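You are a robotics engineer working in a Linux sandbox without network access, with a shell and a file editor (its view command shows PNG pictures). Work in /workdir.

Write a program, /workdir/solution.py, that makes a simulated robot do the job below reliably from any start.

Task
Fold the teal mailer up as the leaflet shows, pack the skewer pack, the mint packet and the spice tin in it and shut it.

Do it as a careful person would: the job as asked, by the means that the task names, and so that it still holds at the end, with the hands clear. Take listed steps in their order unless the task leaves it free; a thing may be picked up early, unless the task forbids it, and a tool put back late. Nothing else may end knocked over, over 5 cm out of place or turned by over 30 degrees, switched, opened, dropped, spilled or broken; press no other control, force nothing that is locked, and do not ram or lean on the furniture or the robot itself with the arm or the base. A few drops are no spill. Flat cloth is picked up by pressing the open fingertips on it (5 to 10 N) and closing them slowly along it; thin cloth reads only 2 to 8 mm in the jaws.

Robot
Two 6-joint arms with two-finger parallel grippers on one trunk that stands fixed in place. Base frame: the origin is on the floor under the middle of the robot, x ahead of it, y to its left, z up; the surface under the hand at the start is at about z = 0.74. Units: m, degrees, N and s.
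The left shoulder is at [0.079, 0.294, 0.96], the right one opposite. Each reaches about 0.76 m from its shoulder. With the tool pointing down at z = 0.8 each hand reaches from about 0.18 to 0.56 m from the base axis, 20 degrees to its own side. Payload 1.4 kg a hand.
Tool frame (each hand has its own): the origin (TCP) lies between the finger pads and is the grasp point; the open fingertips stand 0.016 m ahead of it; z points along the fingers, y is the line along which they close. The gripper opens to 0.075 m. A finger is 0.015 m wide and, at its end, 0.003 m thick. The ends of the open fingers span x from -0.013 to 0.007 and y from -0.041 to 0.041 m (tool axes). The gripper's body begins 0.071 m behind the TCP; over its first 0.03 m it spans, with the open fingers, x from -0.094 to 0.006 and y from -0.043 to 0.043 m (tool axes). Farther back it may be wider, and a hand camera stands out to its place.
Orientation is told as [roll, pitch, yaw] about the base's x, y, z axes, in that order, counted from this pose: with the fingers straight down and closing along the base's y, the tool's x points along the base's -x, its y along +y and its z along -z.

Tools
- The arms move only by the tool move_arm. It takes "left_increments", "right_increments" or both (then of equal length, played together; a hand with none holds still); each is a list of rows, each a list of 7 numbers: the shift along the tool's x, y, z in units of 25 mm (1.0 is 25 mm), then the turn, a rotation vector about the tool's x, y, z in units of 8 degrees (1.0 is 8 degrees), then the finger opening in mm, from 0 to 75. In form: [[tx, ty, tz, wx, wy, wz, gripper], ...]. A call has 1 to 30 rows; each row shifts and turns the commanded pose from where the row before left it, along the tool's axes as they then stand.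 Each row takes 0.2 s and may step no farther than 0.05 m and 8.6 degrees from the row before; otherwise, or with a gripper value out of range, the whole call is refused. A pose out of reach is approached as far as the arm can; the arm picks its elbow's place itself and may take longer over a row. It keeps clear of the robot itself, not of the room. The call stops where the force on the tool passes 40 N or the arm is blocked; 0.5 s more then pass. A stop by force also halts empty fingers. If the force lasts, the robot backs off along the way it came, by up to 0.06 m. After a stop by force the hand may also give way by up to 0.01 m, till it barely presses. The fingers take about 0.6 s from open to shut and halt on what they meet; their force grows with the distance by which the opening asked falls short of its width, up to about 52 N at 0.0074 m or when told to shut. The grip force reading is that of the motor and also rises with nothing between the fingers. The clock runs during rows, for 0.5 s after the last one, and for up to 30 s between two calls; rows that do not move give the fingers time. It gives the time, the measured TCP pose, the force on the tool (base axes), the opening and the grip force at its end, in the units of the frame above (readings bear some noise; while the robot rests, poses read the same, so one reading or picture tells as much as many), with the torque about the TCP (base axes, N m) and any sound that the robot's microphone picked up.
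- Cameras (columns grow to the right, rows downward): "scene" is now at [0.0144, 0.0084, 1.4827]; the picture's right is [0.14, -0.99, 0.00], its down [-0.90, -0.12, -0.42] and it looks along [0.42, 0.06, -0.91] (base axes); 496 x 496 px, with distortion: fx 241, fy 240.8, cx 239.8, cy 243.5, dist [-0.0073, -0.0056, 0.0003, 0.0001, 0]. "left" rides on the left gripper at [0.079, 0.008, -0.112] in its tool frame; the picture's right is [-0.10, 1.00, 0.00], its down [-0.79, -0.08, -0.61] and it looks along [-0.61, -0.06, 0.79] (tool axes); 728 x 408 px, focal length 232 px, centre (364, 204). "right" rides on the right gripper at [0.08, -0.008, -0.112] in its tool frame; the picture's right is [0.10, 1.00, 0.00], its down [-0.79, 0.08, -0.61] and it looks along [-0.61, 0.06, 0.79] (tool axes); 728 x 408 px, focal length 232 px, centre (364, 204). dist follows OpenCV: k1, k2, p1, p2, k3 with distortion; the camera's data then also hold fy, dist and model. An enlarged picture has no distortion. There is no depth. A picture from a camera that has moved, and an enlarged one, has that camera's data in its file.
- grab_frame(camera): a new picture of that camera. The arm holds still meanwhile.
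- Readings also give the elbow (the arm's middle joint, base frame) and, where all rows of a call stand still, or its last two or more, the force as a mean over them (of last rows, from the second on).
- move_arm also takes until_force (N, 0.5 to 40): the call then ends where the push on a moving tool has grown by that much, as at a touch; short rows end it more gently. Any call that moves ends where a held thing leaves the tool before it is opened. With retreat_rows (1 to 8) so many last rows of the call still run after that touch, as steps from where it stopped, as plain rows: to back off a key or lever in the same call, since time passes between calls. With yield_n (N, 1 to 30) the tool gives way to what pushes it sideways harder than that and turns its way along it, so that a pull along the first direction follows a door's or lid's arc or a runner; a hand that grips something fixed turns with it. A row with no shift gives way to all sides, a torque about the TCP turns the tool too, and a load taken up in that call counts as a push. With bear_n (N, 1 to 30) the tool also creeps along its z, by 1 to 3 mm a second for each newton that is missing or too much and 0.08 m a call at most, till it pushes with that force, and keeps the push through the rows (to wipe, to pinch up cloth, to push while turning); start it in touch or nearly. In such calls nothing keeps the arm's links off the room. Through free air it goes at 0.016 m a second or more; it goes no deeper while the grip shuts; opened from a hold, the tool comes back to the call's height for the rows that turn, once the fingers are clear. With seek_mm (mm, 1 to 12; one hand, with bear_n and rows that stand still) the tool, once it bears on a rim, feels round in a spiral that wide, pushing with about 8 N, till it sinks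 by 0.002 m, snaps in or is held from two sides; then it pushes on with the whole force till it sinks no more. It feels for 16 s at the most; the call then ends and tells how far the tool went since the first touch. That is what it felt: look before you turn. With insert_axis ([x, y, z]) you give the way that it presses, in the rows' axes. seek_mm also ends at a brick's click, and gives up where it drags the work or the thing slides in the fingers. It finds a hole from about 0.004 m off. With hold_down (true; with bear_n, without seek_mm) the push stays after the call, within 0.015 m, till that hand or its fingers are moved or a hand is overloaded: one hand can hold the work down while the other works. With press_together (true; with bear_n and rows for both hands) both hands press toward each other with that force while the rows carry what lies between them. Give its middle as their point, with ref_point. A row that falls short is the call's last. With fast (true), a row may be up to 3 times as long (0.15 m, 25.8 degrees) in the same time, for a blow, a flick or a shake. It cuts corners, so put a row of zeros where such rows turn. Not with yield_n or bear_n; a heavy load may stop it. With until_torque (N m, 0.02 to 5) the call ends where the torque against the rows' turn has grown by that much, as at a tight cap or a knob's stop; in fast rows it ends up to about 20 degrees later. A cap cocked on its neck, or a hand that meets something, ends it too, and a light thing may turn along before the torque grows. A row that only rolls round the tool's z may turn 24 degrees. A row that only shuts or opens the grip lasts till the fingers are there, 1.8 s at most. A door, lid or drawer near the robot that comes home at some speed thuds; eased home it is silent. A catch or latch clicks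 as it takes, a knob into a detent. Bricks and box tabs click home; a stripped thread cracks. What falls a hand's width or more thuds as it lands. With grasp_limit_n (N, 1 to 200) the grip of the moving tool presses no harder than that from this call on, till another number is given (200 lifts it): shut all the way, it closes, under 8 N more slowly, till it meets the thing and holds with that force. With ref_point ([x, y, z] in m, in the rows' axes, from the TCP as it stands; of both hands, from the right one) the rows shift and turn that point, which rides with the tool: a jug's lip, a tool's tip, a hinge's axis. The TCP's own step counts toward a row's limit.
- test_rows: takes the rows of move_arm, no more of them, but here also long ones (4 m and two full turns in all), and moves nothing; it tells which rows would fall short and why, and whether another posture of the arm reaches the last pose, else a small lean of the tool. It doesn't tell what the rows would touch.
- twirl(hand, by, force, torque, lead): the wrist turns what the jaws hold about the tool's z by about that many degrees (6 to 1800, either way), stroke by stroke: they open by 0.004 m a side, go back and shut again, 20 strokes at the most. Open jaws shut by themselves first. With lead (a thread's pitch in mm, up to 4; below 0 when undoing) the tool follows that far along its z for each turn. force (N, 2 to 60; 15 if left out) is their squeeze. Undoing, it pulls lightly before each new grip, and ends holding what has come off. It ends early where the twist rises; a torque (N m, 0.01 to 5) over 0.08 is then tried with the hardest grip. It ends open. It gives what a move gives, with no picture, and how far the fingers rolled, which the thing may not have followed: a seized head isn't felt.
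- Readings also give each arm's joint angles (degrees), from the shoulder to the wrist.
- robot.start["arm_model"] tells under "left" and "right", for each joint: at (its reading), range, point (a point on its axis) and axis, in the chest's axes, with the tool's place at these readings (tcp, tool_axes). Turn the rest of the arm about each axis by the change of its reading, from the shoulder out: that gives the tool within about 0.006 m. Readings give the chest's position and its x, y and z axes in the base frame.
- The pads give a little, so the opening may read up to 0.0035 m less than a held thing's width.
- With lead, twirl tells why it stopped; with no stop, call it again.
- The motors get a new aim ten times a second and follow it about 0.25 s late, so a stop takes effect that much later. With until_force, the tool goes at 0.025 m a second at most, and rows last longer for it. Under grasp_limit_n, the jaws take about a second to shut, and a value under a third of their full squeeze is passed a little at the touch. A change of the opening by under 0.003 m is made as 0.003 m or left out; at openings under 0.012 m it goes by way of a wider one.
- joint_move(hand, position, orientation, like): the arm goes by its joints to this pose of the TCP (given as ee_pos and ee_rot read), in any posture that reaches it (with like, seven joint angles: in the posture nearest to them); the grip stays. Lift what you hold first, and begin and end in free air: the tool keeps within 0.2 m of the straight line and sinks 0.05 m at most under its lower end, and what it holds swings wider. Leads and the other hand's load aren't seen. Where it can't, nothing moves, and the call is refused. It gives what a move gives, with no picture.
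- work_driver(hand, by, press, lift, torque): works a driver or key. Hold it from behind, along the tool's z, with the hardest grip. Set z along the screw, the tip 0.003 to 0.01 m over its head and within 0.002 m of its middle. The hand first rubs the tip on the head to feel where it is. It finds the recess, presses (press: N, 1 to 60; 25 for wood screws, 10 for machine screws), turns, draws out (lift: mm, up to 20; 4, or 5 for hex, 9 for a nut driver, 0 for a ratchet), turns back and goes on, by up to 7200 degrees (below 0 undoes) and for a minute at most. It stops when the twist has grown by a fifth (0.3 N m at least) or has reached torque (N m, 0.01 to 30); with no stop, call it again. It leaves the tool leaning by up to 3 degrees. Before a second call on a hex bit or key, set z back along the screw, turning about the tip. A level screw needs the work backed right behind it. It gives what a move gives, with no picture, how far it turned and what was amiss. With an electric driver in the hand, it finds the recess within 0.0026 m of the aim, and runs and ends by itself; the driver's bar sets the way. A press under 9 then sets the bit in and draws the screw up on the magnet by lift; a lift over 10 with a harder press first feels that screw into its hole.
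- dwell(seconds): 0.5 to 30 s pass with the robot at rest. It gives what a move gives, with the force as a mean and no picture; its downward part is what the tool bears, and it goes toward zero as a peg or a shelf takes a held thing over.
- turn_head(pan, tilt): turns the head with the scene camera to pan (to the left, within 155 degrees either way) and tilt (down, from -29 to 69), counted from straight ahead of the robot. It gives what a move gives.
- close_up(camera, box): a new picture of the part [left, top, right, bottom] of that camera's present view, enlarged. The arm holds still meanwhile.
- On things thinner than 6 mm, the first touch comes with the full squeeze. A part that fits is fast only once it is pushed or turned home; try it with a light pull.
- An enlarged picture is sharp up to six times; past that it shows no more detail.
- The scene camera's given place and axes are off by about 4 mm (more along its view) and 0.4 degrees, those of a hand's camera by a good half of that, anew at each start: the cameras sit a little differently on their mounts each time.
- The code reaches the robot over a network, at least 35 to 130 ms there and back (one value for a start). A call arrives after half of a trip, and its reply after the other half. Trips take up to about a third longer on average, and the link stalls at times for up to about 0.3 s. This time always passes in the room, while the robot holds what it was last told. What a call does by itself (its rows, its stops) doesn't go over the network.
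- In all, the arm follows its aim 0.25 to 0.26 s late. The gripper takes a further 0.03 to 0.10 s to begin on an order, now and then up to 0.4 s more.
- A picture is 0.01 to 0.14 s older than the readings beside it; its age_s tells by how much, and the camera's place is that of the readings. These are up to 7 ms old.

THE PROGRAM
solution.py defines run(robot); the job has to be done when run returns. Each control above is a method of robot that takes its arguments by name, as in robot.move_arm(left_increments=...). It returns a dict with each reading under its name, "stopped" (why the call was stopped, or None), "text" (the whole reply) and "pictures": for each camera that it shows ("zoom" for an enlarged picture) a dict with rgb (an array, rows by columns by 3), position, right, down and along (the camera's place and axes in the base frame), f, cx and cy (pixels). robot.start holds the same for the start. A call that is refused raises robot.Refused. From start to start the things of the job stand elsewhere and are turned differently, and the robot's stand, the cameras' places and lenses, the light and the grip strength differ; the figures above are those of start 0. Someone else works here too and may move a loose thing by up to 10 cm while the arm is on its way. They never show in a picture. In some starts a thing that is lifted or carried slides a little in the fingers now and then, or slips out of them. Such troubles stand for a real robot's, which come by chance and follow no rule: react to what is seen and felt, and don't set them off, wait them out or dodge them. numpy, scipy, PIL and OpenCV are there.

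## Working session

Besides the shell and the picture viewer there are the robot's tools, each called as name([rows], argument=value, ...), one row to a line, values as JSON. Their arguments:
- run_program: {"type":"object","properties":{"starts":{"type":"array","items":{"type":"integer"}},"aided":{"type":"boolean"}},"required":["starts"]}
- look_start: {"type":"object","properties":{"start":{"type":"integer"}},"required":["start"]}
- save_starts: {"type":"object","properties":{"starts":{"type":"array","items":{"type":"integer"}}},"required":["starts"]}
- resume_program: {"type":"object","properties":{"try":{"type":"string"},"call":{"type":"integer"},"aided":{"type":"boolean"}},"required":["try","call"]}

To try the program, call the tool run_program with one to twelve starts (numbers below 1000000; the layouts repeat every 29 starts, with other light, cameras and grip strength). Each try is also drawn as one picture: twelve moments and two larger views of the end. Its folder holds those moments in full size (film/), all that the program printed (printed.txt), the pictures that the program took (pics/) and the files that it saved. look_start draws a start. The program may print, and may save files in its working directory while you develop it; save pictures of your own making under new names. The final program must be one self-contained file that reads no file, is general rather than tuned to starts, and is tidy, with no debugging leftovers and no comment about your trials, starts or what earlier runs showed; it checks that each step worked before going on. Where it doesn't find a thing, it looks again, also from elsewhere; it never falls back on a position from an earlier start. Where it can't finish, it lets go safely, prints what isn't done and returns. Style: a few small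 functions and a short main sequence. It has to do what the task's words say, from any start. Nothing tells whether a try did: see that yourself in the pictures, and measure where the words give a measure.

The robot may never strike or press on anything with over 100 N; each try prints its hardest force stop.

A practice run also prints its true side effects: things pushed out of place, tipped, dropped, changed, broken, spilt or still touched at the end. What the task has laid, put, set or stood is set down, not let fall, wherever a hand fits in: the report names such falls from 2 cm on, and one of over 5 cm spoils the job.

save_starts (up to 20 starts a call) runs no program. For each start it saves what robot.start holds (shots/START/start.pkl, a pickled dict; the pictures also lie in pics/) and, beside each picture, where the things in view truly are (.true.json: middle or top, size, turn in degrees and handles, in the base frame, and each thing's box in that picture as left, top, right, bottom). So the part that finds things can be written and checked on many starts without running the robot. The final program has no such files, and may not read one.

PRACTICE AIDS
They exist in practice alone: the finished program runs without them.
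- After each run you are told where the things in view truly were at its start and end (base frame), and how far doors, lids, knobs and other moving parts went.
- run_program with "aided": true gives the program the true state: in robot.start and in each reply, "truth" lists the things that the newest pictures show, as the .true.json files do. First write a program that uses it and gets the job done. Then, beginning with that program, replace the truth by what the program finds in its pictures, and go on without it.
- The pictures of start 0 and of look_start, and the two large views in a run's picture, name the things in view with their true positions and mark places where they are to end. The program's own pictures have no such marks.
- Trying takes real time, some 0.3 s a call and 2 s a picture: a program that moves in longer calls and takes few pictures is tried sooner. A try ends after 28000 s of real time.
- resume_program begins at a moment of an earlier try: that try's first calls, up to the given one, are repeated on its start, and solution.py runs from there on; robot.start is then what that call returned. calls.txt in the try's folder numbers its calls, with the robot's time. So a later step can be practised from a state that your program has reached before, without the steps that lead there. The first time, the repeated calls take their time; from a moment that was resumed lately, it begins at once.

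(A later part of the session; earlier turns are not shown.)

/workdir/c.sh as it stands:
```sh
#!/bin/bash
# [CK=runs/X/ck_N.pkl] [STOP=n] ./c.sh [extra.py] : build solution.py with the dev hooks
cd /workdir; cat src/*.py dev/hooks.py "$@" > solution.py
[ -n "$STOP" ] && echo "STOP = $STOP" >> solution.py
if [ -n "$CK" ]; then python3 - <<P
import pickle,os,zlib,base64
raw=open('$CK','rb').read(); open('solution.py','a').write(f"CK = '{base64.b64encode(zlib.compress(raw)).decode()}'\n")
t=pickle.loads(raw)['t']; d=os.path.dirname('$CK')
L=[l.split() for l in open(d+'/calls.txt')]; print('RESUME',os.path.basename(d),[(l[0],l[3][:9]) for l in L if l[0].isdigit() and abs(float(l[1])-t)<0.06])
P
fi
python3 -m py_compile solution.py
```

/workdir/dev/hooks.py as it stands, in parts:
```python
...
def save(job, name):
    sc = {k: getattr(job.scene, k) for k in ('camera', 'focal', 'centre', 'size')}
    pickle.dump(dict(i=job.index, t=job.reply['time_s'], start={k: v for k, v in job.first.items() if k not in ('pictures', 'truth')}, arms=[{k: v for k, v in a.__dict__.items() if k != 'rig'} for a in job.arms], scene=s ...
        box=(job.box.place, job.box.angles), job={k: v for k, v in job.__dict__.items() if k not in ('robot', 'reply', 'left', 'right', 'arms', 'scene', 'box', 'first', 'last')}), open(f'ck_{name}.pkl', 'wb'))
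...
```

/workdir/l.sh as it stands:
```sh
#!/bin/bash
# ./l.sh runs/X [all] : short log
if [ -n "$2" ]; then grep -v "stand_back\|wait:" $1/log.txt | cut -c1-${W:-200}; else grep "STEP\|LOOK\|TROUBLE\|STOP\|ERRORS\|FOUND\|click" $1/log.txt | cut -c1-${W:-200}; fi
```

```bash
cd /workdir && CK=runs/070_start12/ck_9.pkl ./c.sh && cat src/1_geometry.py src/2_arms.py src/5_job.py
```

```text
RESUME 070_start12 [('387', 'move_arm')]
"""Folds the teal mailer, packs the three goods in it and shuts it.

Lengths are in mm, forces in N, angles in degrees (joints and rotation vectors in radians). Poses are 4 x 4 matrices
in the base frame. The mailer's own axes, from the middle of its base: u toward the lid, v to the left, h up.
"""
import re
from contextlib import suppress
from functools import partial
from itertools import product

import cv2
import numpy as np
from scipy.ndimage import binary_fill_holes
from scipy.optimize import least_squares
from scipy.spatial import cKDTree
from scipy.spatial.transform import Rotation

TABLE = 740.0
UP = np.array([0.0, 0.0, 1.0])
NONE = np.zeros(3)
TIP = np.array([0.0, 0.0, 16.0])


class Trouble(Exception):
    """A move or a check has failed."""


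def expect(condition, complaint):
    if not condition:
        raise Trouble(complaint)


# ---------------------------------------------------------------- geometry

def sin(degrees):
    return np.sin(np.radians(degrees))


def cos(degrees):
    return np.cos(np.radians(degrees))


def level(heading):
    return np.array([cos(heading), sin(heading), 0.0])


def bearing(vector):
    return np.degrees(np.arctan2(vector[1], vector[0]))


def wrapped(angle, period=360):
    return (angle + period / 2) % period - period / 2


def turning(vector):
    return cv2.Rodrigues(np.array(vector, float))[0]


def turn_of(axes):
    return Rotation.from_matrix(axes).as_rotvec()


def frame(origin, axes=np.eye(3)):
    pose = np.eye(4)
    pose[:3, :3], pose[:3, 3] = axes, origin
    return pose


def hinged(point, vector):
    """The turn by a rotation vector about a point."""
    axes = turning(vector)
    return frame(point - axes @ point, axes)


def nudge(six):
    return frame(six[:3], turning(six[3:]))


def carry(pose, points):
    return np.asarray(points, float) @ pose[:3, :3].T + pose[:3, 3]


def seen_from(pose, points):
    return (np.asarray(points, float) - pose[:3, 3]) @ pose[:3, :3]


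def shifted(pose, by):
    return frame(pose[:3, 3] + by, pose[:3, :3])


def drawn_back(pose, by):
    return shifted(pose, -by * pose[:3, 2])


def step_between(a, b):
    """Shift and rotation vector from pose a to pose b, in a's axes."""
    return seen_from(a, b[:3, 3]), turn_of(a[:3, :3].T @ b[:3, :3])


def line(a, b, step, turn, least=1):
    """Poses from a (left out) to b, at most step and turn apart."""
    shift, vector = step_between(a, b)
    count = int(np.ceil(max(least, np.linalg.norm(shift) / step, np.degrees(np.linalg.norm(vector)) / turn)))
    return [a @ nudge(np.r_[shift, vector] * i / count) for i in range(1, count + 1)]


def tool(point, along, camera, tip=TIP):
    """The pose with the tool's point `tip` at `point`, the fingers along `along`, the camera's side toward `camera`."""
    z = np.array(along, float) / np.linalg.norm(along)
    x = np.array(camera, float) - z * (z @ camera)
    x /= np.linalg.norm(x)
    axes = np.array([x, np.cross(z, x), z]).T
    return frame(point - axes @ tip, axes)


def finger(offset):
    """The tip of one finger, in the tool's axes, when the hand is open twice the offset."""
    return TIP + [0, offset, 0]


def leaning(heading, tilt, roll):
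    """Finger and camera directions of a hand tilted from straight down toward `heading`; at no roll the camera trails."""
    ahead = level(heading)
    trailing = -cos(tilt) * ahead - sin(tilt) * UP
    return sin(tilt) * ahead - cos(tilt) * UP, cos(roll) * trailing + sin(roll) * level(heading + 90)


def sided(side, heading, tilt, roll):
    """A lean given for the left hand (side 1), mirrored for the right one (side -1)."""
    return side * heading, tilt, side * roll


# ---------------------------------------------------------------- arms

JOINTS = [0, 1, 3, 4, 5, 6]
FRICTION = np.radians([[0.32, 1.0, 0.65, 1.2, 0.9, 0.9], [-0.52, -1.2, -1.15, -1.0, -1.1, -1.2]])  # lag, either way
STIFFNESS = np.array([80e3, 80e3, 80e3, 10e3, 10e3, 10e3])  # N mm a radian
MARGIN = np.radians([[3], [-3]])
NEUTRAL = np.radians([0, 10, 90, 70, 90, 0])


class Arm:
    """One soft arm. It truly stands off its readings by `errors` (six joint angles and a shift). It is led by its
    joints: the order runs ahead of the aim by the joints' friction and by the give that makes the wanted push.

    A route is a list of (joints, opening, push)."""

    def __init__(self, rig, name):
        self.rig, self.name, self.side = rig, name, 1 if name == 'left' else -1
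        model, chest = rig.reply['arm_model'][name], 1000 * np.array(rig.reply['chest position'])
        self.zero, self.limits = np.radians(model['at'])[JOINTS], np.radians(model['range'])[JOINTS].T
        self.pivots = 1000 * np.array(model['point'])[JOINTS] + chest
        self.axes = np.array([axis / np.linalg.norm(axis) for axis in np.array(model['axis'])[JOINTS]])
        self.tool = frame(1000 * np.array(model['tcp']) + chest, turning(turn_of(np.array(model['tool_axes']).T)))
        self.errors, self.friction, self.width = np.zeros(9), FRICTION.copy(), self.opening
        self.mount, self.fetched = None, None  # the camera's pose on the hand; where the thing in the hand was taken
        self.reset(rig.reply)

    def reset(self, reply):
        axes = Rotation.from_euler('xyz', reply[self.name + '_ee_rot'], degrees=True).as_matrix() * [-1, 1, -1]
        self.order = frame(1000 * np.array(reply[self.name + '_ee_pos']), axes)
        self.aim, self.sent, self.push = self.joints, self.joints, NONE
        self.drift, self.extra = np.zeros(6), np.zeros(6)

    @property
    def joints(self):
        return np.radians(self.rig.reply[self.name + '_joint angles'])[JOINTS]

    @property
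    def opening(self):
        return 1000 * self.rig.reply[self.name + '_width']

    @property
    def pose(self):
        return self.truly(self.joints, self.errors)

    @property
    def goal(self):
        return self.truly(self.aim, self.errors)

    def truly(self, joints, errors):
        return shifted(self.forward(joints + errors[:6])[0], errors[6:])

    def forward(self, joints, point=NONE):
        """The tool's pose, and the Jacobian of one of its points."""
        link, axes, pivots = np.eye(4), [], []
        for axis, pivot, angle in zip(self.axes, self.pivots, joints - self.zero):
            axes.append(link[:3, :3] @ axis)
            pivots.append(carry(link, pivot))
            link = link @ hinged(pivot, axis * angle)
        pose = link @ self.tool
        return pose, np.hstack([np.cross(axes, carry(pose, point) - pivots), axes]).T

    def solve(self, pose, joints, slack=25):
        """Joints that put the fingertips where `pose` has them, with the hand turned at most `slack` off it."""
        low, high = self.limits + MARGIN
        joints, weight = np.clip(joints, low, high), np.array([1, 1, 1, 10, 10, 10])
        for _ in range(60):
            now, jacobian = self.forward(joints + self.errors[:6], TIP)
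            miss = np.r_[carry(pose, TIP) - carry(now, TIP) - self.errors[6:], turn_of(pose[:3, :3] @ now[:3, :3].T)]
            jacobian *= weight[:, None]
            for _ in range(2):
                step = np.linalg.solve(jacobian.T @ jacobian + 0.1 * np.eye(6), jacobian.T @ (miss * weight))
                jacobian[:, ((joints <= low) & (step < 0)) | ((joints >= high) & (step > 0))] = 0
            if np.abs(step).max() < 1e-4:
                break
            joints = np.clip(joints + step * min(1, 0.2 / np.abs(step).max()), low, high)
        expect(np.linalg.norm(miss[:3]) < 1 and np.linalg.norm(miss[3:]) < np.radians(slack), 'a pose is out of reach')
        return joints

    def rows(self, joints, width, push):
        """Take up a new aim; gives the pose to order for it."""
        self.drift = np.clip(self.drift + (joints - self.aim) / np.radians(0.05), -1, 1)
        self.aim, self.width, self.push = joints, width, push
        lead = np.where(self.drift > 0, self.friction[0], -self.friction[1]) * self.drift
        give = self.forward(joints)[1][:3].T @ push / STIFFNESS
        self.sent = np.clip(joints + lead + give + self.extra, *(self.limits + MARGIN / 4))
        return self.forward(self.sent)[0]

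    def route(self, *poses, width=None, push=NONE, step=40, turn=8):
        last, joints, route = self.goal, self.aim, []
        self.extra = np.zeros(6)
        for pose in poses:
            for between in line(last, pose, step, turn):
                joints = self.solve(between, joints)
                route.append((joints, self.width if width is None else width, push))
            last = pose
        return route

    def swing(self, joints):
        """A route by the joints, for long ways through free air."""
        self.extra = np.zeros(6)
        count = int(np.abs(joints - self.aim).max() / 0.12) + 2
        return [(between, self.width, NONE) for between in np.linspace(self.aim, joints, count)[1:]]

    def stay(self, push=None, width=None, rows=1):
        """A route that only changes the push or the opening."""
        return [(self.aim, self.width if width is None else width, self.push if push is None else push)] * rows

    def play(self, route):
        self.rig.play({self: route})

    def go(self, *poses, **how):
        self.play(self.route(*poses, **how))

    def reach(self, *poses, step=25, **how):
        """Go, and work off what friction leaves of the way."""
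        before = self.joints
        self.go(*poses, step=step, turn=6, **how)
        for _ in range(4):
            short, moved, before = self.aim - self.joints, self.joints - before, self.joints
            for j in np.flatnonzero((np.abs(self.drift) == 1) & (np.maximum(moved * self.drift, short * self.drift) > 0.002)):
                way = int(self.drift[j] < 0)
                self.friction[way, j] = FRICTION[way, j] + np.clip(self.sent[j] - before[j] - FRICTION[way, j], -0.025, 0.025)
            shift, vector = step_between(self.pose, self.goal)
            if np.linalg.norm(shift) < 1.2 and np.linalg.norm(vector) < 0.014:
                break
            self.drift = np.where(np.abs(short) > 0.0015, np.sign(short), self.drift)
            self.play(self.stay())

    def lean_in(self, gain):
        self.extra = np.clip(self.extra + gain * (self.aim - self.joints), -0.1, 0.1)

    def insist(self, times=3, gain=0.9, rows=1):
        """Lean harder where a load keeps the hand from its aim."""
        for _ in range(times):
            self.lean_in(gain)
            self.play(self.stay(rows=rows))

    def press(self, pose, force, gap=14):
        """Come down gently on a pose, and bear on it."""
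        self.reach(shifted(pose, gap * UP), step=20)
        self.play(self.route(pose, step=4) + [(self.solve(pose, self.aim), self.width, -n * UP) for n in (1, 2, 3, force)])

    def ease(self):
        self.extra = np.zeros(6)
        self.play(self.stay(self.push / 2) + self.stay(NONE))

    def lift(self, height=100):
        self.ease()
        self.go(shifted(self.goal, height * UP))

    def pinch(self, what, push=NONE):
        self.play(self.stay(push, 0, rows=4))
        expect(1 < self.opening < 6, f'the fingers missed the {what}')

    def grip(self, width, limit=200):
        self.width = width
        self.rig.move('move_arm', grasp_limit_n=limit, **{self.name + '_increments': [[0] * 6 + [width]] * 3})

    def let_go(self, back=60, width=40):
        self.ease()
        self.play(self.stay(width=width, rows=2))
        self.go(drawn_back(self.goal, back), step=20)

    def follow(self, keys, aim, steps, burst=30, gain=0):
        """Move through key rows of numbers; aim(*row) gives (pose, opening, push) for any row between them."""
        route, joints, keys = [], self.aim, np.array(keys, float)
        for a, b in zip(keys, keys[1:]):
            for row in np.linspace(a, b, int((np.abs(b - a) / steps).max()) + 2)[1:]:
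                pose, width, push = aim(*row)
                joints = self.solve(pose, joints)
                route.append((joints, width, push))
        self.extra = np.zeros(6)
        for i in range(0, len(route), burst):
            self.play(route[i:i + burst])
            self.lean_in(gain)


class Rig:
    """Both arms, and the robot's latest reply."""

    def __init__(self, robot):
        self.robot, self.reply, self.heard = robot, robot.start, ''
        self.left, self.right = self.arms = Arm(self, 'left'), Arm(self, 'right')

    def hands(self, side):
        """The hand of that side, and the other one."""
        return self.arms[::side]

    def call(self, control, **arguments):
        try:
            return getattr(self.robot, control)(**arguments)
        except self.robot.Refused as refusal:
            raise Trouble(f'{control} was refused: {refusal}') from refusal

    def move(self, control, **arguments):
        self.reply = self.call(control, **arguments)
        self.heard += ''.join(str(value) for key, value in self.reply.items() if 'sound' in key)
        return self.reply

    def wait(self, seconds):
        self.move('dwell', seconds=seconds)

    def play(self, routes):
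        """Play routes of one or both arms together."""
        rows, source = {arm: [] for arm in routes}, []
        for i in range(max(map(len, routes.values()))):
            orders = {arm: arm.rows(*route[min(i, len(route) - 1)]) for arm, route in routes.items()}
            count = max(len(line(arm.order, order, 48, 8.4)) for arm, order in orders.items())
            source += [i] * count
            for arm, order in orders.items():
                for pose in line(arm.order, order, 48, 8.4, count):
                    shift, vector = step_between(arm.order, pose)
                    rows[arm].append([*(shift / 25).tolist(), *(np.degrees(vector) / 8).tolist(), min(float(arm.width), 75.0)])
                    arm.order = pose
        for first in range(0, len(source), 30):
            reply = self.move('move_arm', **{arm.name + '_increments': rows[arm][first:first + 30] for arm in rows})
            stop = reply['stopped'] or ', '.join(key for key in reply if 'reach' in key)
            if stop:
                again = {arm: arm.stay() for arm in self.arms}
                self.relax()
                expect('left the tool' in stop, f'the arm stopped: {stop}')
                done = source[min(first + int(re.search(r'row (\d+)', stop)[1]), len(source)) - 1]
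                self.play({**again, **{arm: route[done:] or route[-1:] for arm, route in routes.items()}})
                return

    def relax(self):
        """Order both arms to where they are."""
        for arm in self.arms:
            reply = self.reply
            try:
                self.move('joint_move', hand=arm.name, position=reply[arm.name + '_ee_pos'],
                          orientation=reply[arm.name + '_ee_rot'], like=reply[arm.name + '_joint angles'])
            except Trouble as trouble:
                print(trouble)
            arm.reset(reply)



# ---------------------------------------------------------------- looking

LOOKS = [((300, 170, 200), (-20, 5, 0)), ((420, 150, 140), (-60, 25, 30)), ((410, 150, 140), (-90, 15, 0)),
         ((450, 220, 140), (0, 35, 0)), ((500, 150, 140), (-45, 45, -60)), ((420, 190, 140), (-65, 50, -90)),
         ((340, 150, 140), (-85, 50, -60)), ((430, 240, 110), (-90, 8, -90)), ((320, 190, 160), (-20, 15, -70)),
         ((330, 200, 140), (-40, 10, 75)), ((540, 200, 150), (-30, 40, 0)), ((480, 130, 110), (-80, 44, -20))]


class Job(Rig):
    """The rig, and what it has last seen of the table, the mailer and the goods."""

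    def __init__(self, robot):
        super().__init__(robot)
        self.box, self.goods, self.scene, self.eye, self.table, self.edge = None, {}, None, None, None, None

    def picture(self, camera):
        return View(self.call('grab_frame', camera=camera)['pictures'][camera])

    def zoom(self, points, margin):
        """A close-up of the scene round some points, with a margin in pixels."""
        pixels = self.scene.pixels(np.reshape(points, (-1, 3)))
        window = np.clip([pixels.min(0) - margin, pixels.max(0) + margin], 0, self.scene.size).astype(int)
        view = View(self.call('close_up', camera='scene', box=window.ravel().tolist())['pictures']['zoom'])
        view.camera = view.camera @ self.eye
        return view

    def overview(self):
        return self.zoom([(x, y, TABLE) for x in (200, 800) for y in (-620, 620)], 0)

    def close_view(self):
        return self.zoom(np.vstack([self.box.corners(name) for name in PANELS]), 15)

    def look(self, loose=(), guesses=({},)):
        """Find the mailer anew. Panels may be `loose` by so many degrees about their angles in the best of the guesses."""
        loose = {**{name: 2 for name, angle in self.box.angles.items() if angle}, **dict(loose)}
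        for attempt in range(4):
            view, before = self.overview() if attempt == 2 else self.close_view(), self.box
            turns = range(-30, 31, 6) if attempt < 2 else range(0, 360, 6)
            self.box = max((find_mailer(view, before.bent(guess), loose, turns) for guess in guesses), key=partial(explained, view))
            if np.linalg.norm(self.box.place[:2] - before.place[:2]) < 30 and explained(view, self.box) > 0.35 * len(view.edges) + 60:
                return self.box
        raise Trouble('the mailer is not to be made out')

    def expect_bent(self, spread, *guesses):
        self.box = self.box.bent(guesses[0])
        return self.look(dict.fromkeys(guesses[0], spread), guesses)

    def stand_back(self):
        """Swing both arms out of the scene camera's sight."""
        self.play({arm: arm.swing(np.radians([-68, 5, 100, 75, 90, 0])) for arm in self.arms})

    def stand_by(self):
        """Both hands to their waiting places beside the mailer."""
        self.play({arm: arm.route(self.box.hand((-40, 215 * arm.side, 140), sided(arm.side, -60, 42, -75)), width=0) for arm in self.arms})

    def find(self, name):
        """Where one of the goods lies on the table: seen close, else in the whole scene, else by a hand's camera."""
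        def views():
            if name in self.goods:
                yield self.zoom([*self.goods[name][:2], TABLE], 50)
            yield self.overview()
            self.stand_back()
            yield self.overview()
            for arm in self.arms:
                arm.go(tool(np.array([330, 380 * arm.side, 960]), *leaning(0, 0, 0)))
                yield self.from_hand(arm)
                self.stand_back()

        table = cv2.dilate(np.uint8(self.table), np.ones((21, 21)))
        for view in views():
            for place in find_good(view, name):
                if (table & stencil([outline_of(name, place)])).any():
                    self.goods[name] = place
                    return place
        raise Trouble(f'the {name} is not to be found')

    def from_hand(self, arm):
        self.wait(0.5)
        view = self.picture(arm.name)
        view.camera = arm.pose @ arm.mount
        return view


def survey(job):
    """Find the flat blank and the table, and with the blank's known size the scene camera's true distance."""
    job.call('turn_head', pan=0, tilt=61)
    job.stand_back()
    job.scene, job.eye = job.picture('scene'), np.eye(4)
    job.box = find_mailer(job.overview(), Mailer([450, 0, 0]), {}, range(0, 360, 6))
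    job.look()
    view = job.close_view()
    given = view.camera

    def state(numbers):
        view.camera = given @ nudge([0, 0, numbers[3], 0, 0, 0])
        return job.box.moved(numbers[:3])

    numbers = align(view, state, [*job.box.place, 0], [5, 5, 1, 6], (3, 2, 2))[0]
    job.box, job.eye = state(numbers), np.linalg.inv(given) @ view.camera
    job.table, job.edge = table_top(job.overview(), job.box)


def calibrate_arms(job):
    """Look at the blank with both hands' cameras from many poses, to learn where the hands truly are."""
    box, shots = job.look(), {arm: [] for arm in job.arms}
    for (x, y, height), lean in LOOKS:
        job.play({arm: arm.route(tool(np.array([x, arm.side * y, TABLE + height]), *leaning(*sided(arm.side, *lean))), width=75)
                  for arm in job.arms})
        job.wait(1)
        for arm in job.arms:
            shots[arm].append((arm.joints, job.picture(arm.name)))
    job.stand_back()
    expect(np.abs(job.look().place - box.place).max() < 2, 'the blank has been moved')
    for arm in job.arms:
        calibrate(arm, box, shots[arm])
```

resume_program(try="070_start12", call=387, aided=true)

```text
start 12: the program ran to its end; ended at 659 s after 67 calls; force stops 1, the hardest at 40 N; side effects: none; picture: runs/072_start12/film.png
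truly, at the start (base frame, m): teal mailer middle [0.276, 0.117, 0.741], turned -91.0 degrees; skewer pack middle [0.376, -0.327, 0.748], turned -115.0 degrees; teal mailer inside top [0.28, 0.117, 0.743], turned -91.0 degrees; mint packet middle [0.438, 0.386, 0.748], turned 128.0 degrees; spice tin middle [0.227, 0.463, 0.748], turned 122.0 degrees; teal mailer right outer wall middle [0.274, -0.022, 0.741], turned to 0.0 degrees (shut 90.0, open 0.0); teal mailer right front ear middle [0.178, -0.009, 0.741], turned to -0.0 degrees (shut 90.0, open 0.0); teal mailer right wall top middle [0.273, -0.061, 0.741], turned to 0.0 degrees (shut 90.0, open 0.0); teal mailer front wall middle [0.179, 0.119, 0.741], turned to 0.0 degrees (shut 90.0, open 0.0); teal mailer right back ear middle [0.37, -0.012, 0.741], turned to 0.0 degrees (shut 90.0, open 0.0); teal mailer back wall middle [0.373, 0.115, 0.741], turned to -0.0 degrees (shut 90.0, open 0.0); teal mailer right inner wall middle [0.273, -0.099, 0.741], turned to 0.0 degrees (shut 90.0, open 0.0); teal mailer left inner wall middle [0.28, 0.333, 0.741], turned to 0.0 degrees (shut 90.0, open 0.0); teal mailer left wall top middle [0.279, 0.295, 0.741], turned to 0.0 degrees (shut 90.0, open 0.0); teal mailer right lid wing middle [0.467, -0.005, 0.741], turned to 0.0 degrees (shut 90.0, open 0.0); teal mailer left outer wall middle [0.278, 0.256, 0.741], turned to 0.0 degrees (shut 90.0, open 0.0)
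truly, at the end (base frame, m): teal mailer middle [0.429, 0.013, 0.741], turned -86.0 degrees; skewer pack middle [0.375, -0.426, 0.748], turned -116.0 degrees; teal mailer inside top [0.433, 0.014, 0.743], turned -86.0 degrees; mint packet middle [0.483, 0.441, 0.748], turned 129.0 degrees; spice tin middle [0.287, 0.47, 0.748], turned 121.0 degrees
truly, parts that move: teal mailer right outer wall turns from 90 (shut) to 0 (open) degrees: 0 at the start, 0 to 0.5 on the way, 0.1 at the end; teal mailer right front ear turns from 90 (shut) to 0 (open) degrees: -0 at the start, -0 to 91.7 on the way, 87.4 at the end; teal mailer right wall top turns from 90 (shut) to 0 (open) degrees: 0 at the start, -0.1 to 0 on the way, -0.1 at the end; teal mailer front wall turns from 90 (shut) to 0 (open) degrees: 0 at the start, 0 to 86.5 on the way, 83 at the end; teal mailer right back ear turns from 90 (shut) to 0 (open) degrees: 0 at the start, 0 to 93.1 on the way, 86.1 at the end; teal mailer back wall turns from 90 (shut) to 0 (open) degrees: -0 at the start, -0 to 91.2 on the way, 87.1 at the end; teal mailer right inner wall turns from 90 (shut) to 0 (open) degrees: 0 at the start, 0 to 0 on the way, 0 at the end; teal mailer left inner wall turns from 90 (shut) to 0 (open) degrees: 0 at the start, 0 to 112.1 on the way, 107.5 at the end
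the arm stopped: stopped in row 6 (left hand): the force on the tool passed its limit at 40 N (the readings are from after the stop); the commanded pose is now the measured one
Not done: lock the left wall, lock the right wall, pack the skewer pack, pack the mint packet, pack the spice tin, fold the tuck flap, fold the left wing, fold the right wing, shut the lid
```

```bash
cd /workdir && ./l.sh runs/072_start12 all | cut -c1-260; ls runs/072_start12 runs/072_start12/film
```

```text
560 STEP 9 lock the left wall
  564 over_wall:1043<fold_side_wall:1274 R p-11,-107,135 e-1,3,0 w0 F1,-2,4 | front=83 lW=10 rFE=91 rBE=90 x=432 y=19 yaw=4 skx=375 sky=-426 skz=748 skw=-116 mix=483 miy=441 miz=748 miw=129 spx=287 sp
  565 hold:1036<fold_side_wall:1275 R p3,-42,101 e-5,2,-4 w0 F-7,-4,-1 | back=84
  566 reach:249<press:272 R p3,-42,16 e-5,2,-3 w0 F2,0,2 | lFE=92 lBE=92
  567 reach:259<press:272 R p7,-42,16 e-1,2,-3 w0 F7,4,-3 |
  568 reach:259<press:272 R p6,-43,16 e-2,1,-3 w0 F-2,1,-5 |
  569 reach:259<press:272 R p7,-45,18 e-1,-1,-1 w0 F-1,0,-5 |
  570 reach:259<press:272 R p9,-44,20 e1,0,1 w0 F-1,1,-4 |
  572 press:273<hold:1037 R p7,-46,5 e-1,-2,0 w0 F0,0,20 |
572 LOOK hold:1038<fold_side_wall:1275 [429.1  12.7   3.5] d-3,-6,0 front=83 back=84 lFE=93 lBE=93 lW=9 rFE=92 rBE=91 | 
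  574 raise_side_edge:1222<fold_side_wall:1277 L p4,235,92 e4,-7,-1 w40 F-9,0,-1 |
  576 reach:249<press:272 L p-2,240,18 e-2,1,0 w40 F1,1,2 |
  577 reach:259<press:272 L p2,238,17 e2,-1,-2 w40 F5,0,-1 |
  577 reach:259<press:272 L p-2,240,18 e-2,1,-1 w40 F4,0,-1 |
  578 reach:259<press:272 L p1,239,19 e1,0,0 w40 F-2,0,-3 |
  580 press:273<raise_side_edge:1223 L p1,240,2 e1,1,-3 w40 F1,0,6 |
  582 raise_side_edge:1225<fold_side_wall:1277 L p1,235,2 e1,6,0 w40 F-7,4,6 |
  583 raise_side_edge:1226<fold_side_wall:1277 L p2,226,3 e2,-3,0 w40 F-9,6,5 |
  584 follow:306<raise_side_edge:1227 L p2,226,14 e2,-2,-2 w41 F10,3,-3 | lO=2 lT=2 lI=2
  586 follow:306<raise_side_edge:1227 L p2,223,28 e2,-1,-4 w41 F9,5,-2 | lT=7 lI=7
  587 follow:306<raise_side_edge:1227 L p2,218,44 e2,3,-4 w40 F8,6,-1 | lO=5 lT=11 lI=11
  588 follow:306<raise_side_edge:1227 L p1,210,56 e1,7,-5 w40 F8,6,0 | lO=3 lT=21 lI=16
  590 follow:306<raise_side_edge:1227 L p1,193,70 e1,5,-1 w40 F6,6,3 | lO=0 lT=42
  590 follow:306<raise_side_edge:1227 L p1,189,73 e1,5,0 w40 F7,5,4 | lT=45
  595 follow:306<raise_side_edge:1229 L p1,219,45 e1,2,-1 w40 F-8,-1,0 | lT=26 lI=7
  596 raise_side_edge:1230<fold_side_wall:1277 L p0,255,46 e0,-1,0 w40 F8,0,-2 | lT=22 lI=5
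  598 roll_side:1244<fold_side_wall:1278 L p-3,256,39 e-3,-3,-3 w0 F1,0,4 |
  599 reach:249<roll_side:1245 L p-1,256,15 e-1,-3,-1 w0 F-4,-3,4 |
  600 reach:259<roll_side:1245 L p1,258,17 e1,-1,1 w0 F2,1,2 |
  601 reach:259<roll_side:1245 L p-2,259,15 e-2,0,-1 w0 F2,0,2 |
  602 reach:259<roll_side:1245 L p0,257,17 e0,-2,1 w0 F-1,0,-5 |
  603 reach:259<roll_side:1245 L p-1,259,16 e-1,0,0 w0 F-3,-3,3 |
  604 roll_side:1246<fold_side_wall:1278 L p-1,220,18 e-1,1,2 w0 F1,4,4 | lO=3 lT=27 lI=7
  606 follow:306<roll_side:1248 L p1,206,58 e1,5,-4 w13 F4,3,-6 | lO=16 lT=34 lI=10
  608 follow:306<roll_side:1248 L p0,175,77 e0,5,-2 w50 F2,4,1 | lO=40 lT=38
  610 follow:306<roll_side:1248 L p0,130,85 e0,3,4 w75 F-5,4,5 | lO=66
  612 follow:306<roll_side:1248 L p1,85,79 e1,1,8 w75 F-5,4,6 | lO=90
  614 follow:306<roll_side:1248 L p7,80,67 e7,0,10 w62 F-2,2,-4 | lFE=95 lBE=96 lT=66 lI=15
  616 follow:306<roll_side:1248 L p8,82,50 e8,-3,9 w40 F-5,4,5 | lT=80 lI=50
  618 ease:277<lift:280 R p9,-44,7 e2,0,2 w0 F-2,-2,5 |
  619 lift:281<unhold:1047 R p17,-39,117 e9,5,12 w0 F-1,0,-3 |
  620 over_wall:1043<unhold:1048 R p-4,-110,144 e6,0,9 w0 F6,3,1 | lBE=94
  622 draw_walls_upright:1267<fold_side_wall:1282 R p1,-87,121 e1,-6,-5 w72 F-9,1,0 |
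  623 reach:249<press:272 R p0,-82,80 e0,-1,1 w72 F0,0,3 |
  624 reach:259<press:272 R p2,-79,80 e2,1,0 w72 F3,-1,3 | lT=82
  624 reach:259<press:272 R p0,-82,80 e0,-1,0 w72 F-9,1,1 |
  627 press:273<draw_walls_upright:1268 R p4,-82,68 e4,-1,3 w72 F0,0,11 | front=86 lFE=93 lI=48
  628 draw_walls_upright:1269<fold_side_wall:1282 R p4,-83,65 e4,-3,-1 w48 F-2,0,9 | lBE=92 rBE=88
  631 follow:306<roll_side:1248 L p8,91,44 e8,-5,7 w32 F-4,5,3 | lFE=90 lT=90 lI=66 rBE=90
  632 follow:306<roll_side:1248 L p10,94,44 e10,-5,10 w25 F1,-2,9 | lFE=92 lT=86 lI=78
  635 follow:306<roll_side:1248 L p13,97,46 e13,-5,14 w17 F3,-4,3 | lT=70 lI=105 rBE=92 x=434 y=17
  637 follow:306<roll_side:1248 L p13,96,45 e13,-3,14 w10 F3,-4,3 | lFE=90 lBE=90 lT=68 lI=112
  639 press_home:1254<fold_side_wall:1284 L p9,95,26 e5,-5,6 w14 F0,-2,7 | lT=71 lI=104
  640 press_home:1256<fold_side_wall:1284 L p5,94,20 e1,-6,0 w18 F-2,0,2 | front=83 lT=69 lI=108  STOP stopped in row 6 (left hand): the force on the tool passed its limit at 40 N (the readings are fr
  641 relax:363<press_home:1256 |
  642 relax:363<press_home:1256 |
TROUBLE the arm stopped: stopped in row 6 (left hand): the force on the tool passed its limit at 40 N (the readings are from after the stop); the commanded pose is now the measured one press_home:1256
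  643 relax:363<retreat:1465 |
  644 relax:363<retreat:1465 |
  645 grip:289<retreat:1468 L p5,94,21 e0,0,0 w38 F0,0,0 |
  646 retreat:1469 L p-21,94,52 e0,-1,1 w38 F6,-3,-2 |
  647 ease:277<lift:280 L p-25,98,50 e-3,2,-2 w38 F6,-3,-3 |
  648 lift:281<retreat:1471 L p-14,90,131 e8,-6,10 w38 F0,2,-2 | back=91
  650 grip:289<retreat:1468 R p6,-80,67 e1,1,1 w68 F0,1,-1 | back=87 rW=-5 x=428
  651 retreat:1469 R p9,-118,87 e5,-2,1 w68 F2,2,-3 | rFE=87 rBE=86 rW=-2 y=13
  652 ease:277<lift:280 R p7,-118,87 e3,-2,1 w68 F0,1,-4 |
  653 lift:281<retreat:1471 R p14,-117,166 e10,-1,11 w68 F-1,2,-1 | lid=-2
runs/072_start12:
calls.txt
ck_9.pkl
film
film.png
log.txt
look_0572.pkl
pics
printed.txt
solution.py

runs/072_start12/film:
00_557s.png
01_557s.png
02_587s.png
03_587s.png
04_587s.png
05_619s.png
06_619s.png
07_652s.png
08_652s.png
09_652s.png
10_659s.png
11_659s.png
```

View /workdir/runs/072_start12/film.png

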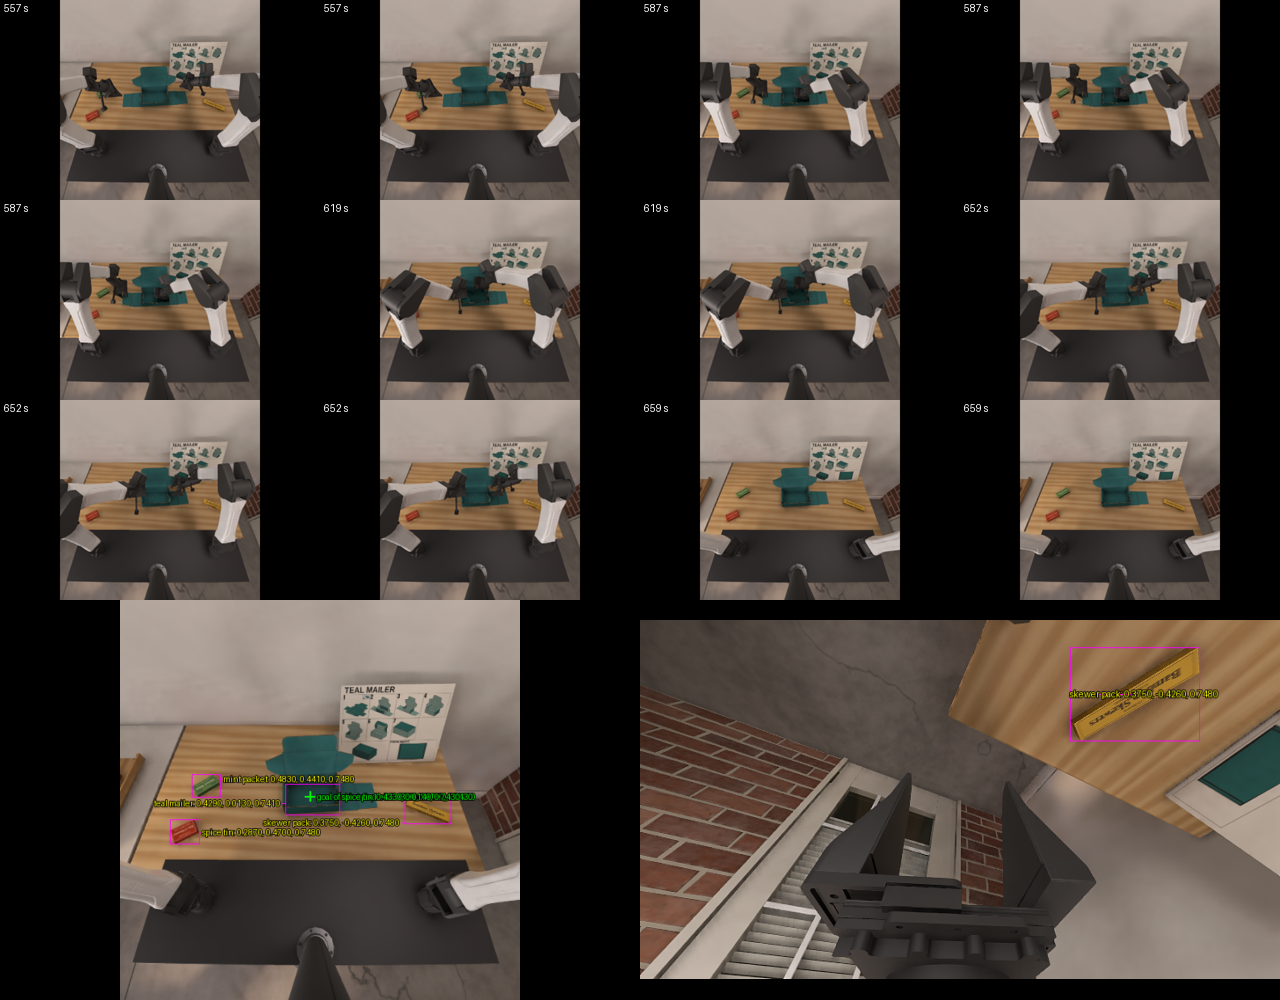

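```bash
cd /workdir && cat src/3_mailer.py; tail -30 runs/072_start12/calls.txt | cut -c1-200; python3 -c "
from PIL import Image
im=Image.open('runs/072_start12/film/11_659s.png'); print(im.size)
w,h=im.size
im.crop((int(w*.3),int(h*.25),int(w*.7),int(h*.6))).resize((1000,875),Image.LANCZOS).save('/tmp/m.png')"
```

```text
# ---------------------------------------------------------------- the mailer

CARD = 3.0


class Panel:
    """A stiff part of the blank: its corners (u, v) when flat, and the crease on which it hangs from its parent."""

    def __init__(self, parent, crease, corners):
        self.parent, self.corners = parent, np.array(corners, float)
        self.pivot = np.array([*crease, CARD / 2])
        self.axis = np.cross([*np.sign(self.corners.mean(0) - crease) * (self.pivot[:2] != 0), 0], UP)
        self.rim, self.outward = outline(self.corners)
        normals = np.unique(self.outward.round(6), axis=0)
        self.sides = np.c_[normals, -(self.corners @ normals.T).max(0)]

    def covers(self, points):
        return (points[:, :2] @ self.sides[:, :2].T + self.sides[:, 2]).max(1) <= 0


def outline(corners, spacing=3.0):
    """Points along a convex polygon, and their outward normals."""
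    points, normals = [], []
    for a, b in zip(corners, np.roll(corners, -1, 0)):
        length = np.linalg.norm(b - a)
        count = int(length / spacing) + 1
        normal = np.array([b[1] - a[1], a[0] - b[0]]) / length
        points += list(a + np.outer(np.arange(count) + 0.5, b - a) / count)
        normals += [normal * np.sign(normal @ (a - corners.mean(0)))] * count
    return np.array(points), np.array(normals)


def lay_out_blank():
    def mirrored(half):
        return half + [(u, -v) for u, v in half[::-1]]

    panels = {
        'base': Panel('table', (61.5, 0), mirrored([(-61.5, 103), (61.5, 103)])),
        'front': Panel('base', (-61.5, 0), mirrored([(-131.5, 100), (-61.5, 100)])),
        'back': Panel('base', (61.5, 0), mirrored([(61.5, 100), (131.5, 100)])),
        'lid': Panel('back', (131.5, 0), mirrored([(131.5, 91.5), (252, 91.5)])),
        'tuck': Panel('lid', (252, 0), mirrored([(252, 87.5), (300, 87.5), (310, 83), (316, 76), (318, 67)]))}
    wing = [(135, 91.5), (138, 103), (142, 112), (149, 122), (160, 135), (175, 146.5), (187, 153.5), (224, 153.5), (247, 91.5)]
    for side in (1, -1):
        for name, parent, corners in (
                ('front ear', 'front', [(-64, 100), (-129.5, 100), (-128, 132), (-113, 157), (-64, 157)]),
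                ('back ear', 'back', [(64, 100), (129.5, 100), (128, 132), (113, 157), (64, 157)]),
                ('wing', 'lid', wing),
                ('outer', 'base', [(-63, 103), (-63, 174), (63, 174), (63, 103)]),
                ('top', ('outer', side), [(-59, 174), (-59, 181), (59, 181), (59, 174)]),
                ('inner', ('top', side), [(-58.5, 181), (-56, 249), (56, 249), (58.5, 181)])):
            panels[name, side] = Panel(parent, (0, side * corners[0][1]), [(u, side * v) for u, v in corners])
    for panel in panels.values():
        panel.creased = np.any([other.covers(panel.rim + panel.outward) for other in panels.values()], 0)
    base = panels['base']
    for mirror in product((1, -1), repeat=2):
        rim, outward = outline(np.array([(20, 93.5), (46, 93.5), (46, 99.5), (20, 99.5)]) * mirror)  # a slot
        base.rim, base.outward = np.r_[base.rim, rim], np.r_[base.outward, -outward]
        base.creased = np.r_[base.creased, np.zeros(len(rim), bool)]
    return panels


PANELS = lay_out_blank()


def both(name, value):
    return {(name, 1): value, (name, -1): value}


class Mailer:
    """Where the mailer stands (x, y, heading of u) and how far each panel is folded."""

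    def __init__(self, place, angles=None):
        self.place, self.angles = np.array(place, float), angles or dict.fromkeys(PANELS, 0.0)
        self.frames = {'table': frame([*place[:2], TABLE], turning(np.radians(place[2]) * UP))}

    def bent(self, angles):
        return Mailer(self.place, {**self.angles, **angles})

    def moved(self, place):
        return Mailer(place, self.angles)

    def frame(self, name):
        if name not in self.frames:
            panel = PANELS[name]
            self.frames[name] = self.frame(panel.parent) @ hinged(panel.pivot, np.radians(self.angles[name]) * panel.axis)
        return self.frames[name]

    def point(self, point, name='table'):
        """A point of the flat blank, as the named panel carries it."""
        return carry(self.frame(name), point)

    def way(self, direction, name='table'):
        return self.frame(name)[:3, :3] @ np.array(direction, float)

    def local(self, point):
        return seen_from(self.frames['table'], point)

    def tool(self, point, along, camera, tip=TIP, name='table'):
        return self.frame(name) @ tool(np.array(point, float), along, camera, tip)

    def hand(self, point, lean, tip=TIP):
        return self.tool(point, *leaning(*lean), tip)

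    def pinching(self, name, point, heading, side=-1):
        """The pose with the fingertips on both faces of a panel; `heading` is the fingers' way in the flat blank."""
        return self.tool((*point, CARD / 2), level(heading), level(heading + 90 * side), name=name)

    def behind(self, name, point, lean, gap):
        """The pose with the shut fingertips `gap` off a point of a panel's outer face."""
        axes = self.hand(NONE, lean)[:3, :3]
        thickness = np.abs(self.way(UP, name) @ axes) @ [6, 3, 0]
        return tool(self.point((*point, -gap - thickness), name), axes[:, 2], axes[:, 0])

    def astride(self, side, point, tilt, lean, tip=TIP):
        """The pose with the jaws across a side wall; the fingers `tilt` toward the base and `lean` toward the lid."""
        inward, ahead = np.array([0, -side * sin(tilt), -cos(tilt)]), level(0)
        return self.tool(point, cos(lean) * inward + sin(lean) * ahead, sin(lean) * inward - cos(lean) * ahead, tip)

    def corners(self, name):
        flat = PANELS[name].corners
        return self.point(np.c_[flat, np.full(len(flat), CARD / 2)], name)

    def first_hit(self, eye, points):
        """How far along the way from the eye to each point the first panel lies (1 at the point)."""
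        first = np.full(len(points), np.inf)
        for name, panel in PANELS.items():
            start, ends = seen_from(self.frame(name), eye), seen_from(self.frame(name), points)
            share = (start[2] - CARD / 2) / (start[2] - ends[:, 2] + 1e-9)
            hit = panel.covers(start + share[:, None] * (ends - start)) & (share > 0)
            first[hit] = np.minimum(first, share)[hit]
        return first

    def rims(self, eye, inset=0.0, along=0.0):
        """Points along the panels' rims, on the faces that look toward the eye."""
        points = []
        for name, panel in PANELS.items():
            face = CARD * (seen_from(self.frame(name), eye)[2] > CARD / 2)
            rim = panel.rim + panel.outward @ [[-inset, along], [-along, -inset]]
            points.append(self.point(np.c_[rim, np.full(len(rim), face)], name))
        return np.vstack(points)

    def rims_in_sight(self, eye):
        """Which rim points show: cut edges that nothing hides, and creases against the table."""
        creased = np.concatenate([panel.creased for panel in PANELS.values()])
        shown = self.first_hit(eye, self.rims(eye, 1.0)) > 0.996
        shown[creased & shown] = np.isinf(self.first_hit(eye, self.rims(eye, -4.0)[creased & shown]))
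        return shown

425 614.1 s move_arm
426 616.4 s move_arm
427 617.5 s move_arm
428 618.9 s move_arm
429 619.9 s move_arm
430 621.5 s move_arm
431 622.8 s move_arm
432 623.5 s move_arm
433 624.4 s move_arm
434 626.6 s move_arm
435 628.4 s move_arm
436 630.7 s move_arm
437 632.5 s move_arm
438 634.9 s move_arm
439 636.8 s move_arm
440 638.6 s move_arm
441 640.4 s move_arm
442 641.2 s joint_move
443 642.0 s joint_move
444 642.8 s joint_move
445 643.6 s joint_move
446 645.0 s move_arm
447 646.3 s move_arm
448 647.3 s move_arm
449 648.3 s move_arm
450 649.7 s move_arm
451 650.9 s move_arm
452 651.9 s move_arm
453 652.9 s move_arm
454 659.1 s move_arm
(640, 400)
```

View /tmp/m.png

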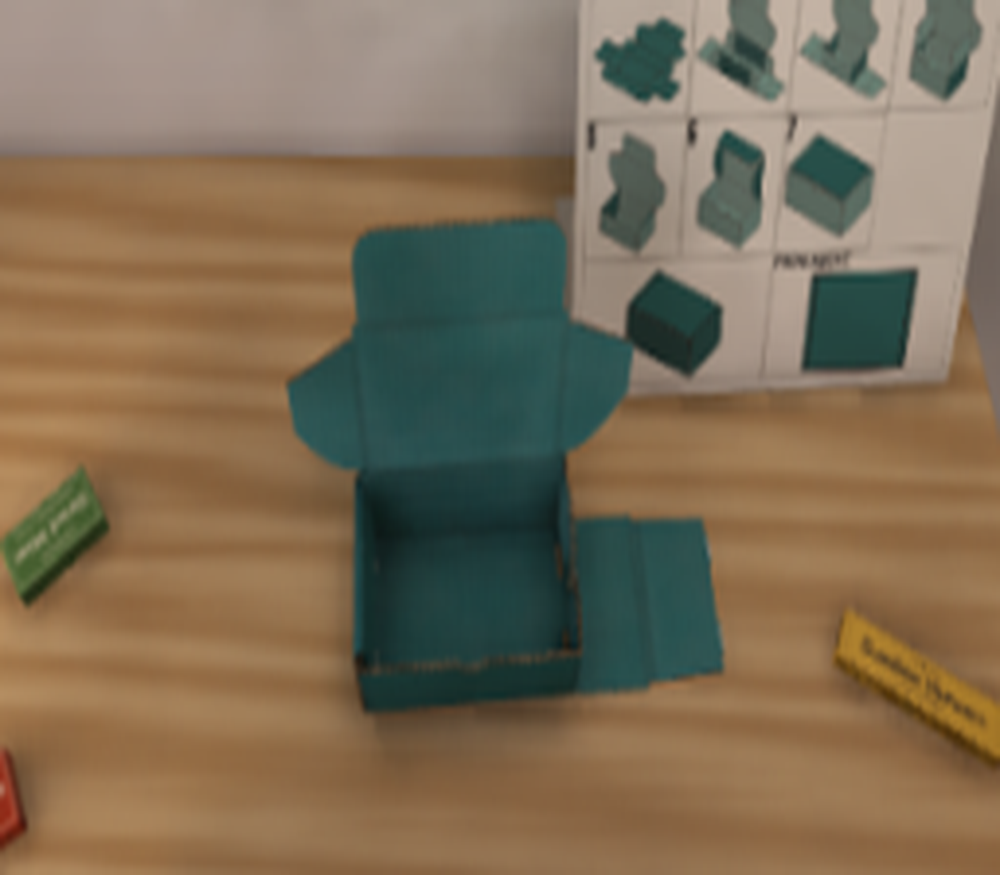

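```bash
cd /workdir && ls runs | tail -30 | tr '\n' ' '; for r in 055_start0 057_start0; do echo; echo == $r; ls runs/$r | tr '\n' ' '; done; grep -n -i -B22 -A6 click runs/055_start0/log.txt | cut -c1-250 | head -60
```

```text
059_start0 060_start0 061_start0 062_start0 063_start0 063_start12 063_start14 063_start23 063_start24 063_start6 064_start0 064_start12 064_start23 065_start0 065_start23 065_start6 066_start0 067_start0 068_start0 068_start14 068_start24 068_start6 069_start0 069_start12 070_start0 070_start12 070_start23 070_start6 071_start12 072_start12 
== 055_start0
calls.txt ck_locked1.pkl film film.png log.txt pics printed.txt solution.py 
== 057_start0
calls.txt ck_locked-1.pkl ck_rolled-1.pkl film film.png log.txt pics printed.txt solution.py 1-404 loose front=83 back=84 lFE=90 lBE=90 lO=90 lT=64 lI=110 lW=12 rFE=90 rBE=96 x=434 y=-2 yaw=3 | p5,102,36 e13,1,6 r0,-2,1 F3,3,4 
2-405 lean lT=65 | p7,103,34 e-1,3,0 r1,0,1 F2,-2,0 
3-406 h 28 lT=66 lI=111 | p8,104,25 e0,4,-3 r1,0,0 F2,0,5 
4-{'left outer': 89.9, 'left inner': 110.8, 'left wall ': 66.3, 'back wall': 84.2, 'front wall': 82.8}
5-407 h 22 lT=67 lI=110 | p7,105,23 e-1,5,1 r1,0,1 F0,1,9 
6-{'left outer': 89.9, 'left inner': 109.9, 'left wall ': 67.1, 'back wall': 84.2, 'front wall': 82.8}
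7-408 h 16 lT=69 lI=108 | p8,104,23 e0,4,7 r1,0,0 F-3,0,14 
8-{'left outer': 89.9, 'left inner': 107.9, 'left wall ': 69.1, 'back wall': 84.2, 'front wall': 82.9}
9-409 h 10  | p8,104,22 e0,4,12 r1,0,0 F-5,2,19 
10-{'left outer': 90.1, 'left inner': 107.9, 'left wall ': 69.1, 'back wall': 84.2, 'front wall': 83.0}
11-410 down 8  | p8,105,22 e0,5,12 r2,0,0 F-7,2,26 
12-{'left outer': 90.2, 'left inner': 107.9, 'left wall ': 69.1, 'back wall': 84.2, 'front wall': 83.0}
13-411 down 14  | p6,107,18 e-2,7,8 r2,1,0 F-5,2,28 
14-{'left outer': 90.2, 'left inner': 107.9, 'left wall ': 69.1, 'back wall': 84.2, 'front wall': 83.0}
15-412 down 20  | p3,110,16 e-5,10,6 r3,1,0 F-6,4,35 
16-{'left outer': 90.2, 'left inner': 107.8, 'left wall ': 69.1, 'back wall': 84.2, 'front wall': 83.0}
17-414 squeeze lT=71 lI=109 | p4,111,16 e-4,11,6 r3,1,0 F-6,7,36 w8.8 
18-{'left outer': 90.4, 'left inner': 108.8, 'left wall ': 71.3, 'back wall': 84.2, 'front wall': 83.1}
19:SOUND 415.6 click, click
20:416 open front=84 back=85 lT=84 lI=95 | p5,99,15 e-3,-1,5 r1,0,0 F-4,-2,31 ['click, click']
21-{'left inner': 95.0, 'left outer': 89.6, 'left wall ': 84.4, 'back wall': 85.1, 'front wall': 83.8}
22-417 off lFE=89 lT=86 lI=94 | p11,92,22 e3,-8,12 r0,-2,0 F-3,-3,13 
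23-{'left inner': 93.6, 'left outer': 89.5, 'left wall ': 85.8, 'back wall': 85.4, 'front wall': 84.2}
24-418 up front=88 back=88 lFE=90 | p13,98,103 e5,-2,3 r0,-2,0 F-1,0,-4 
```

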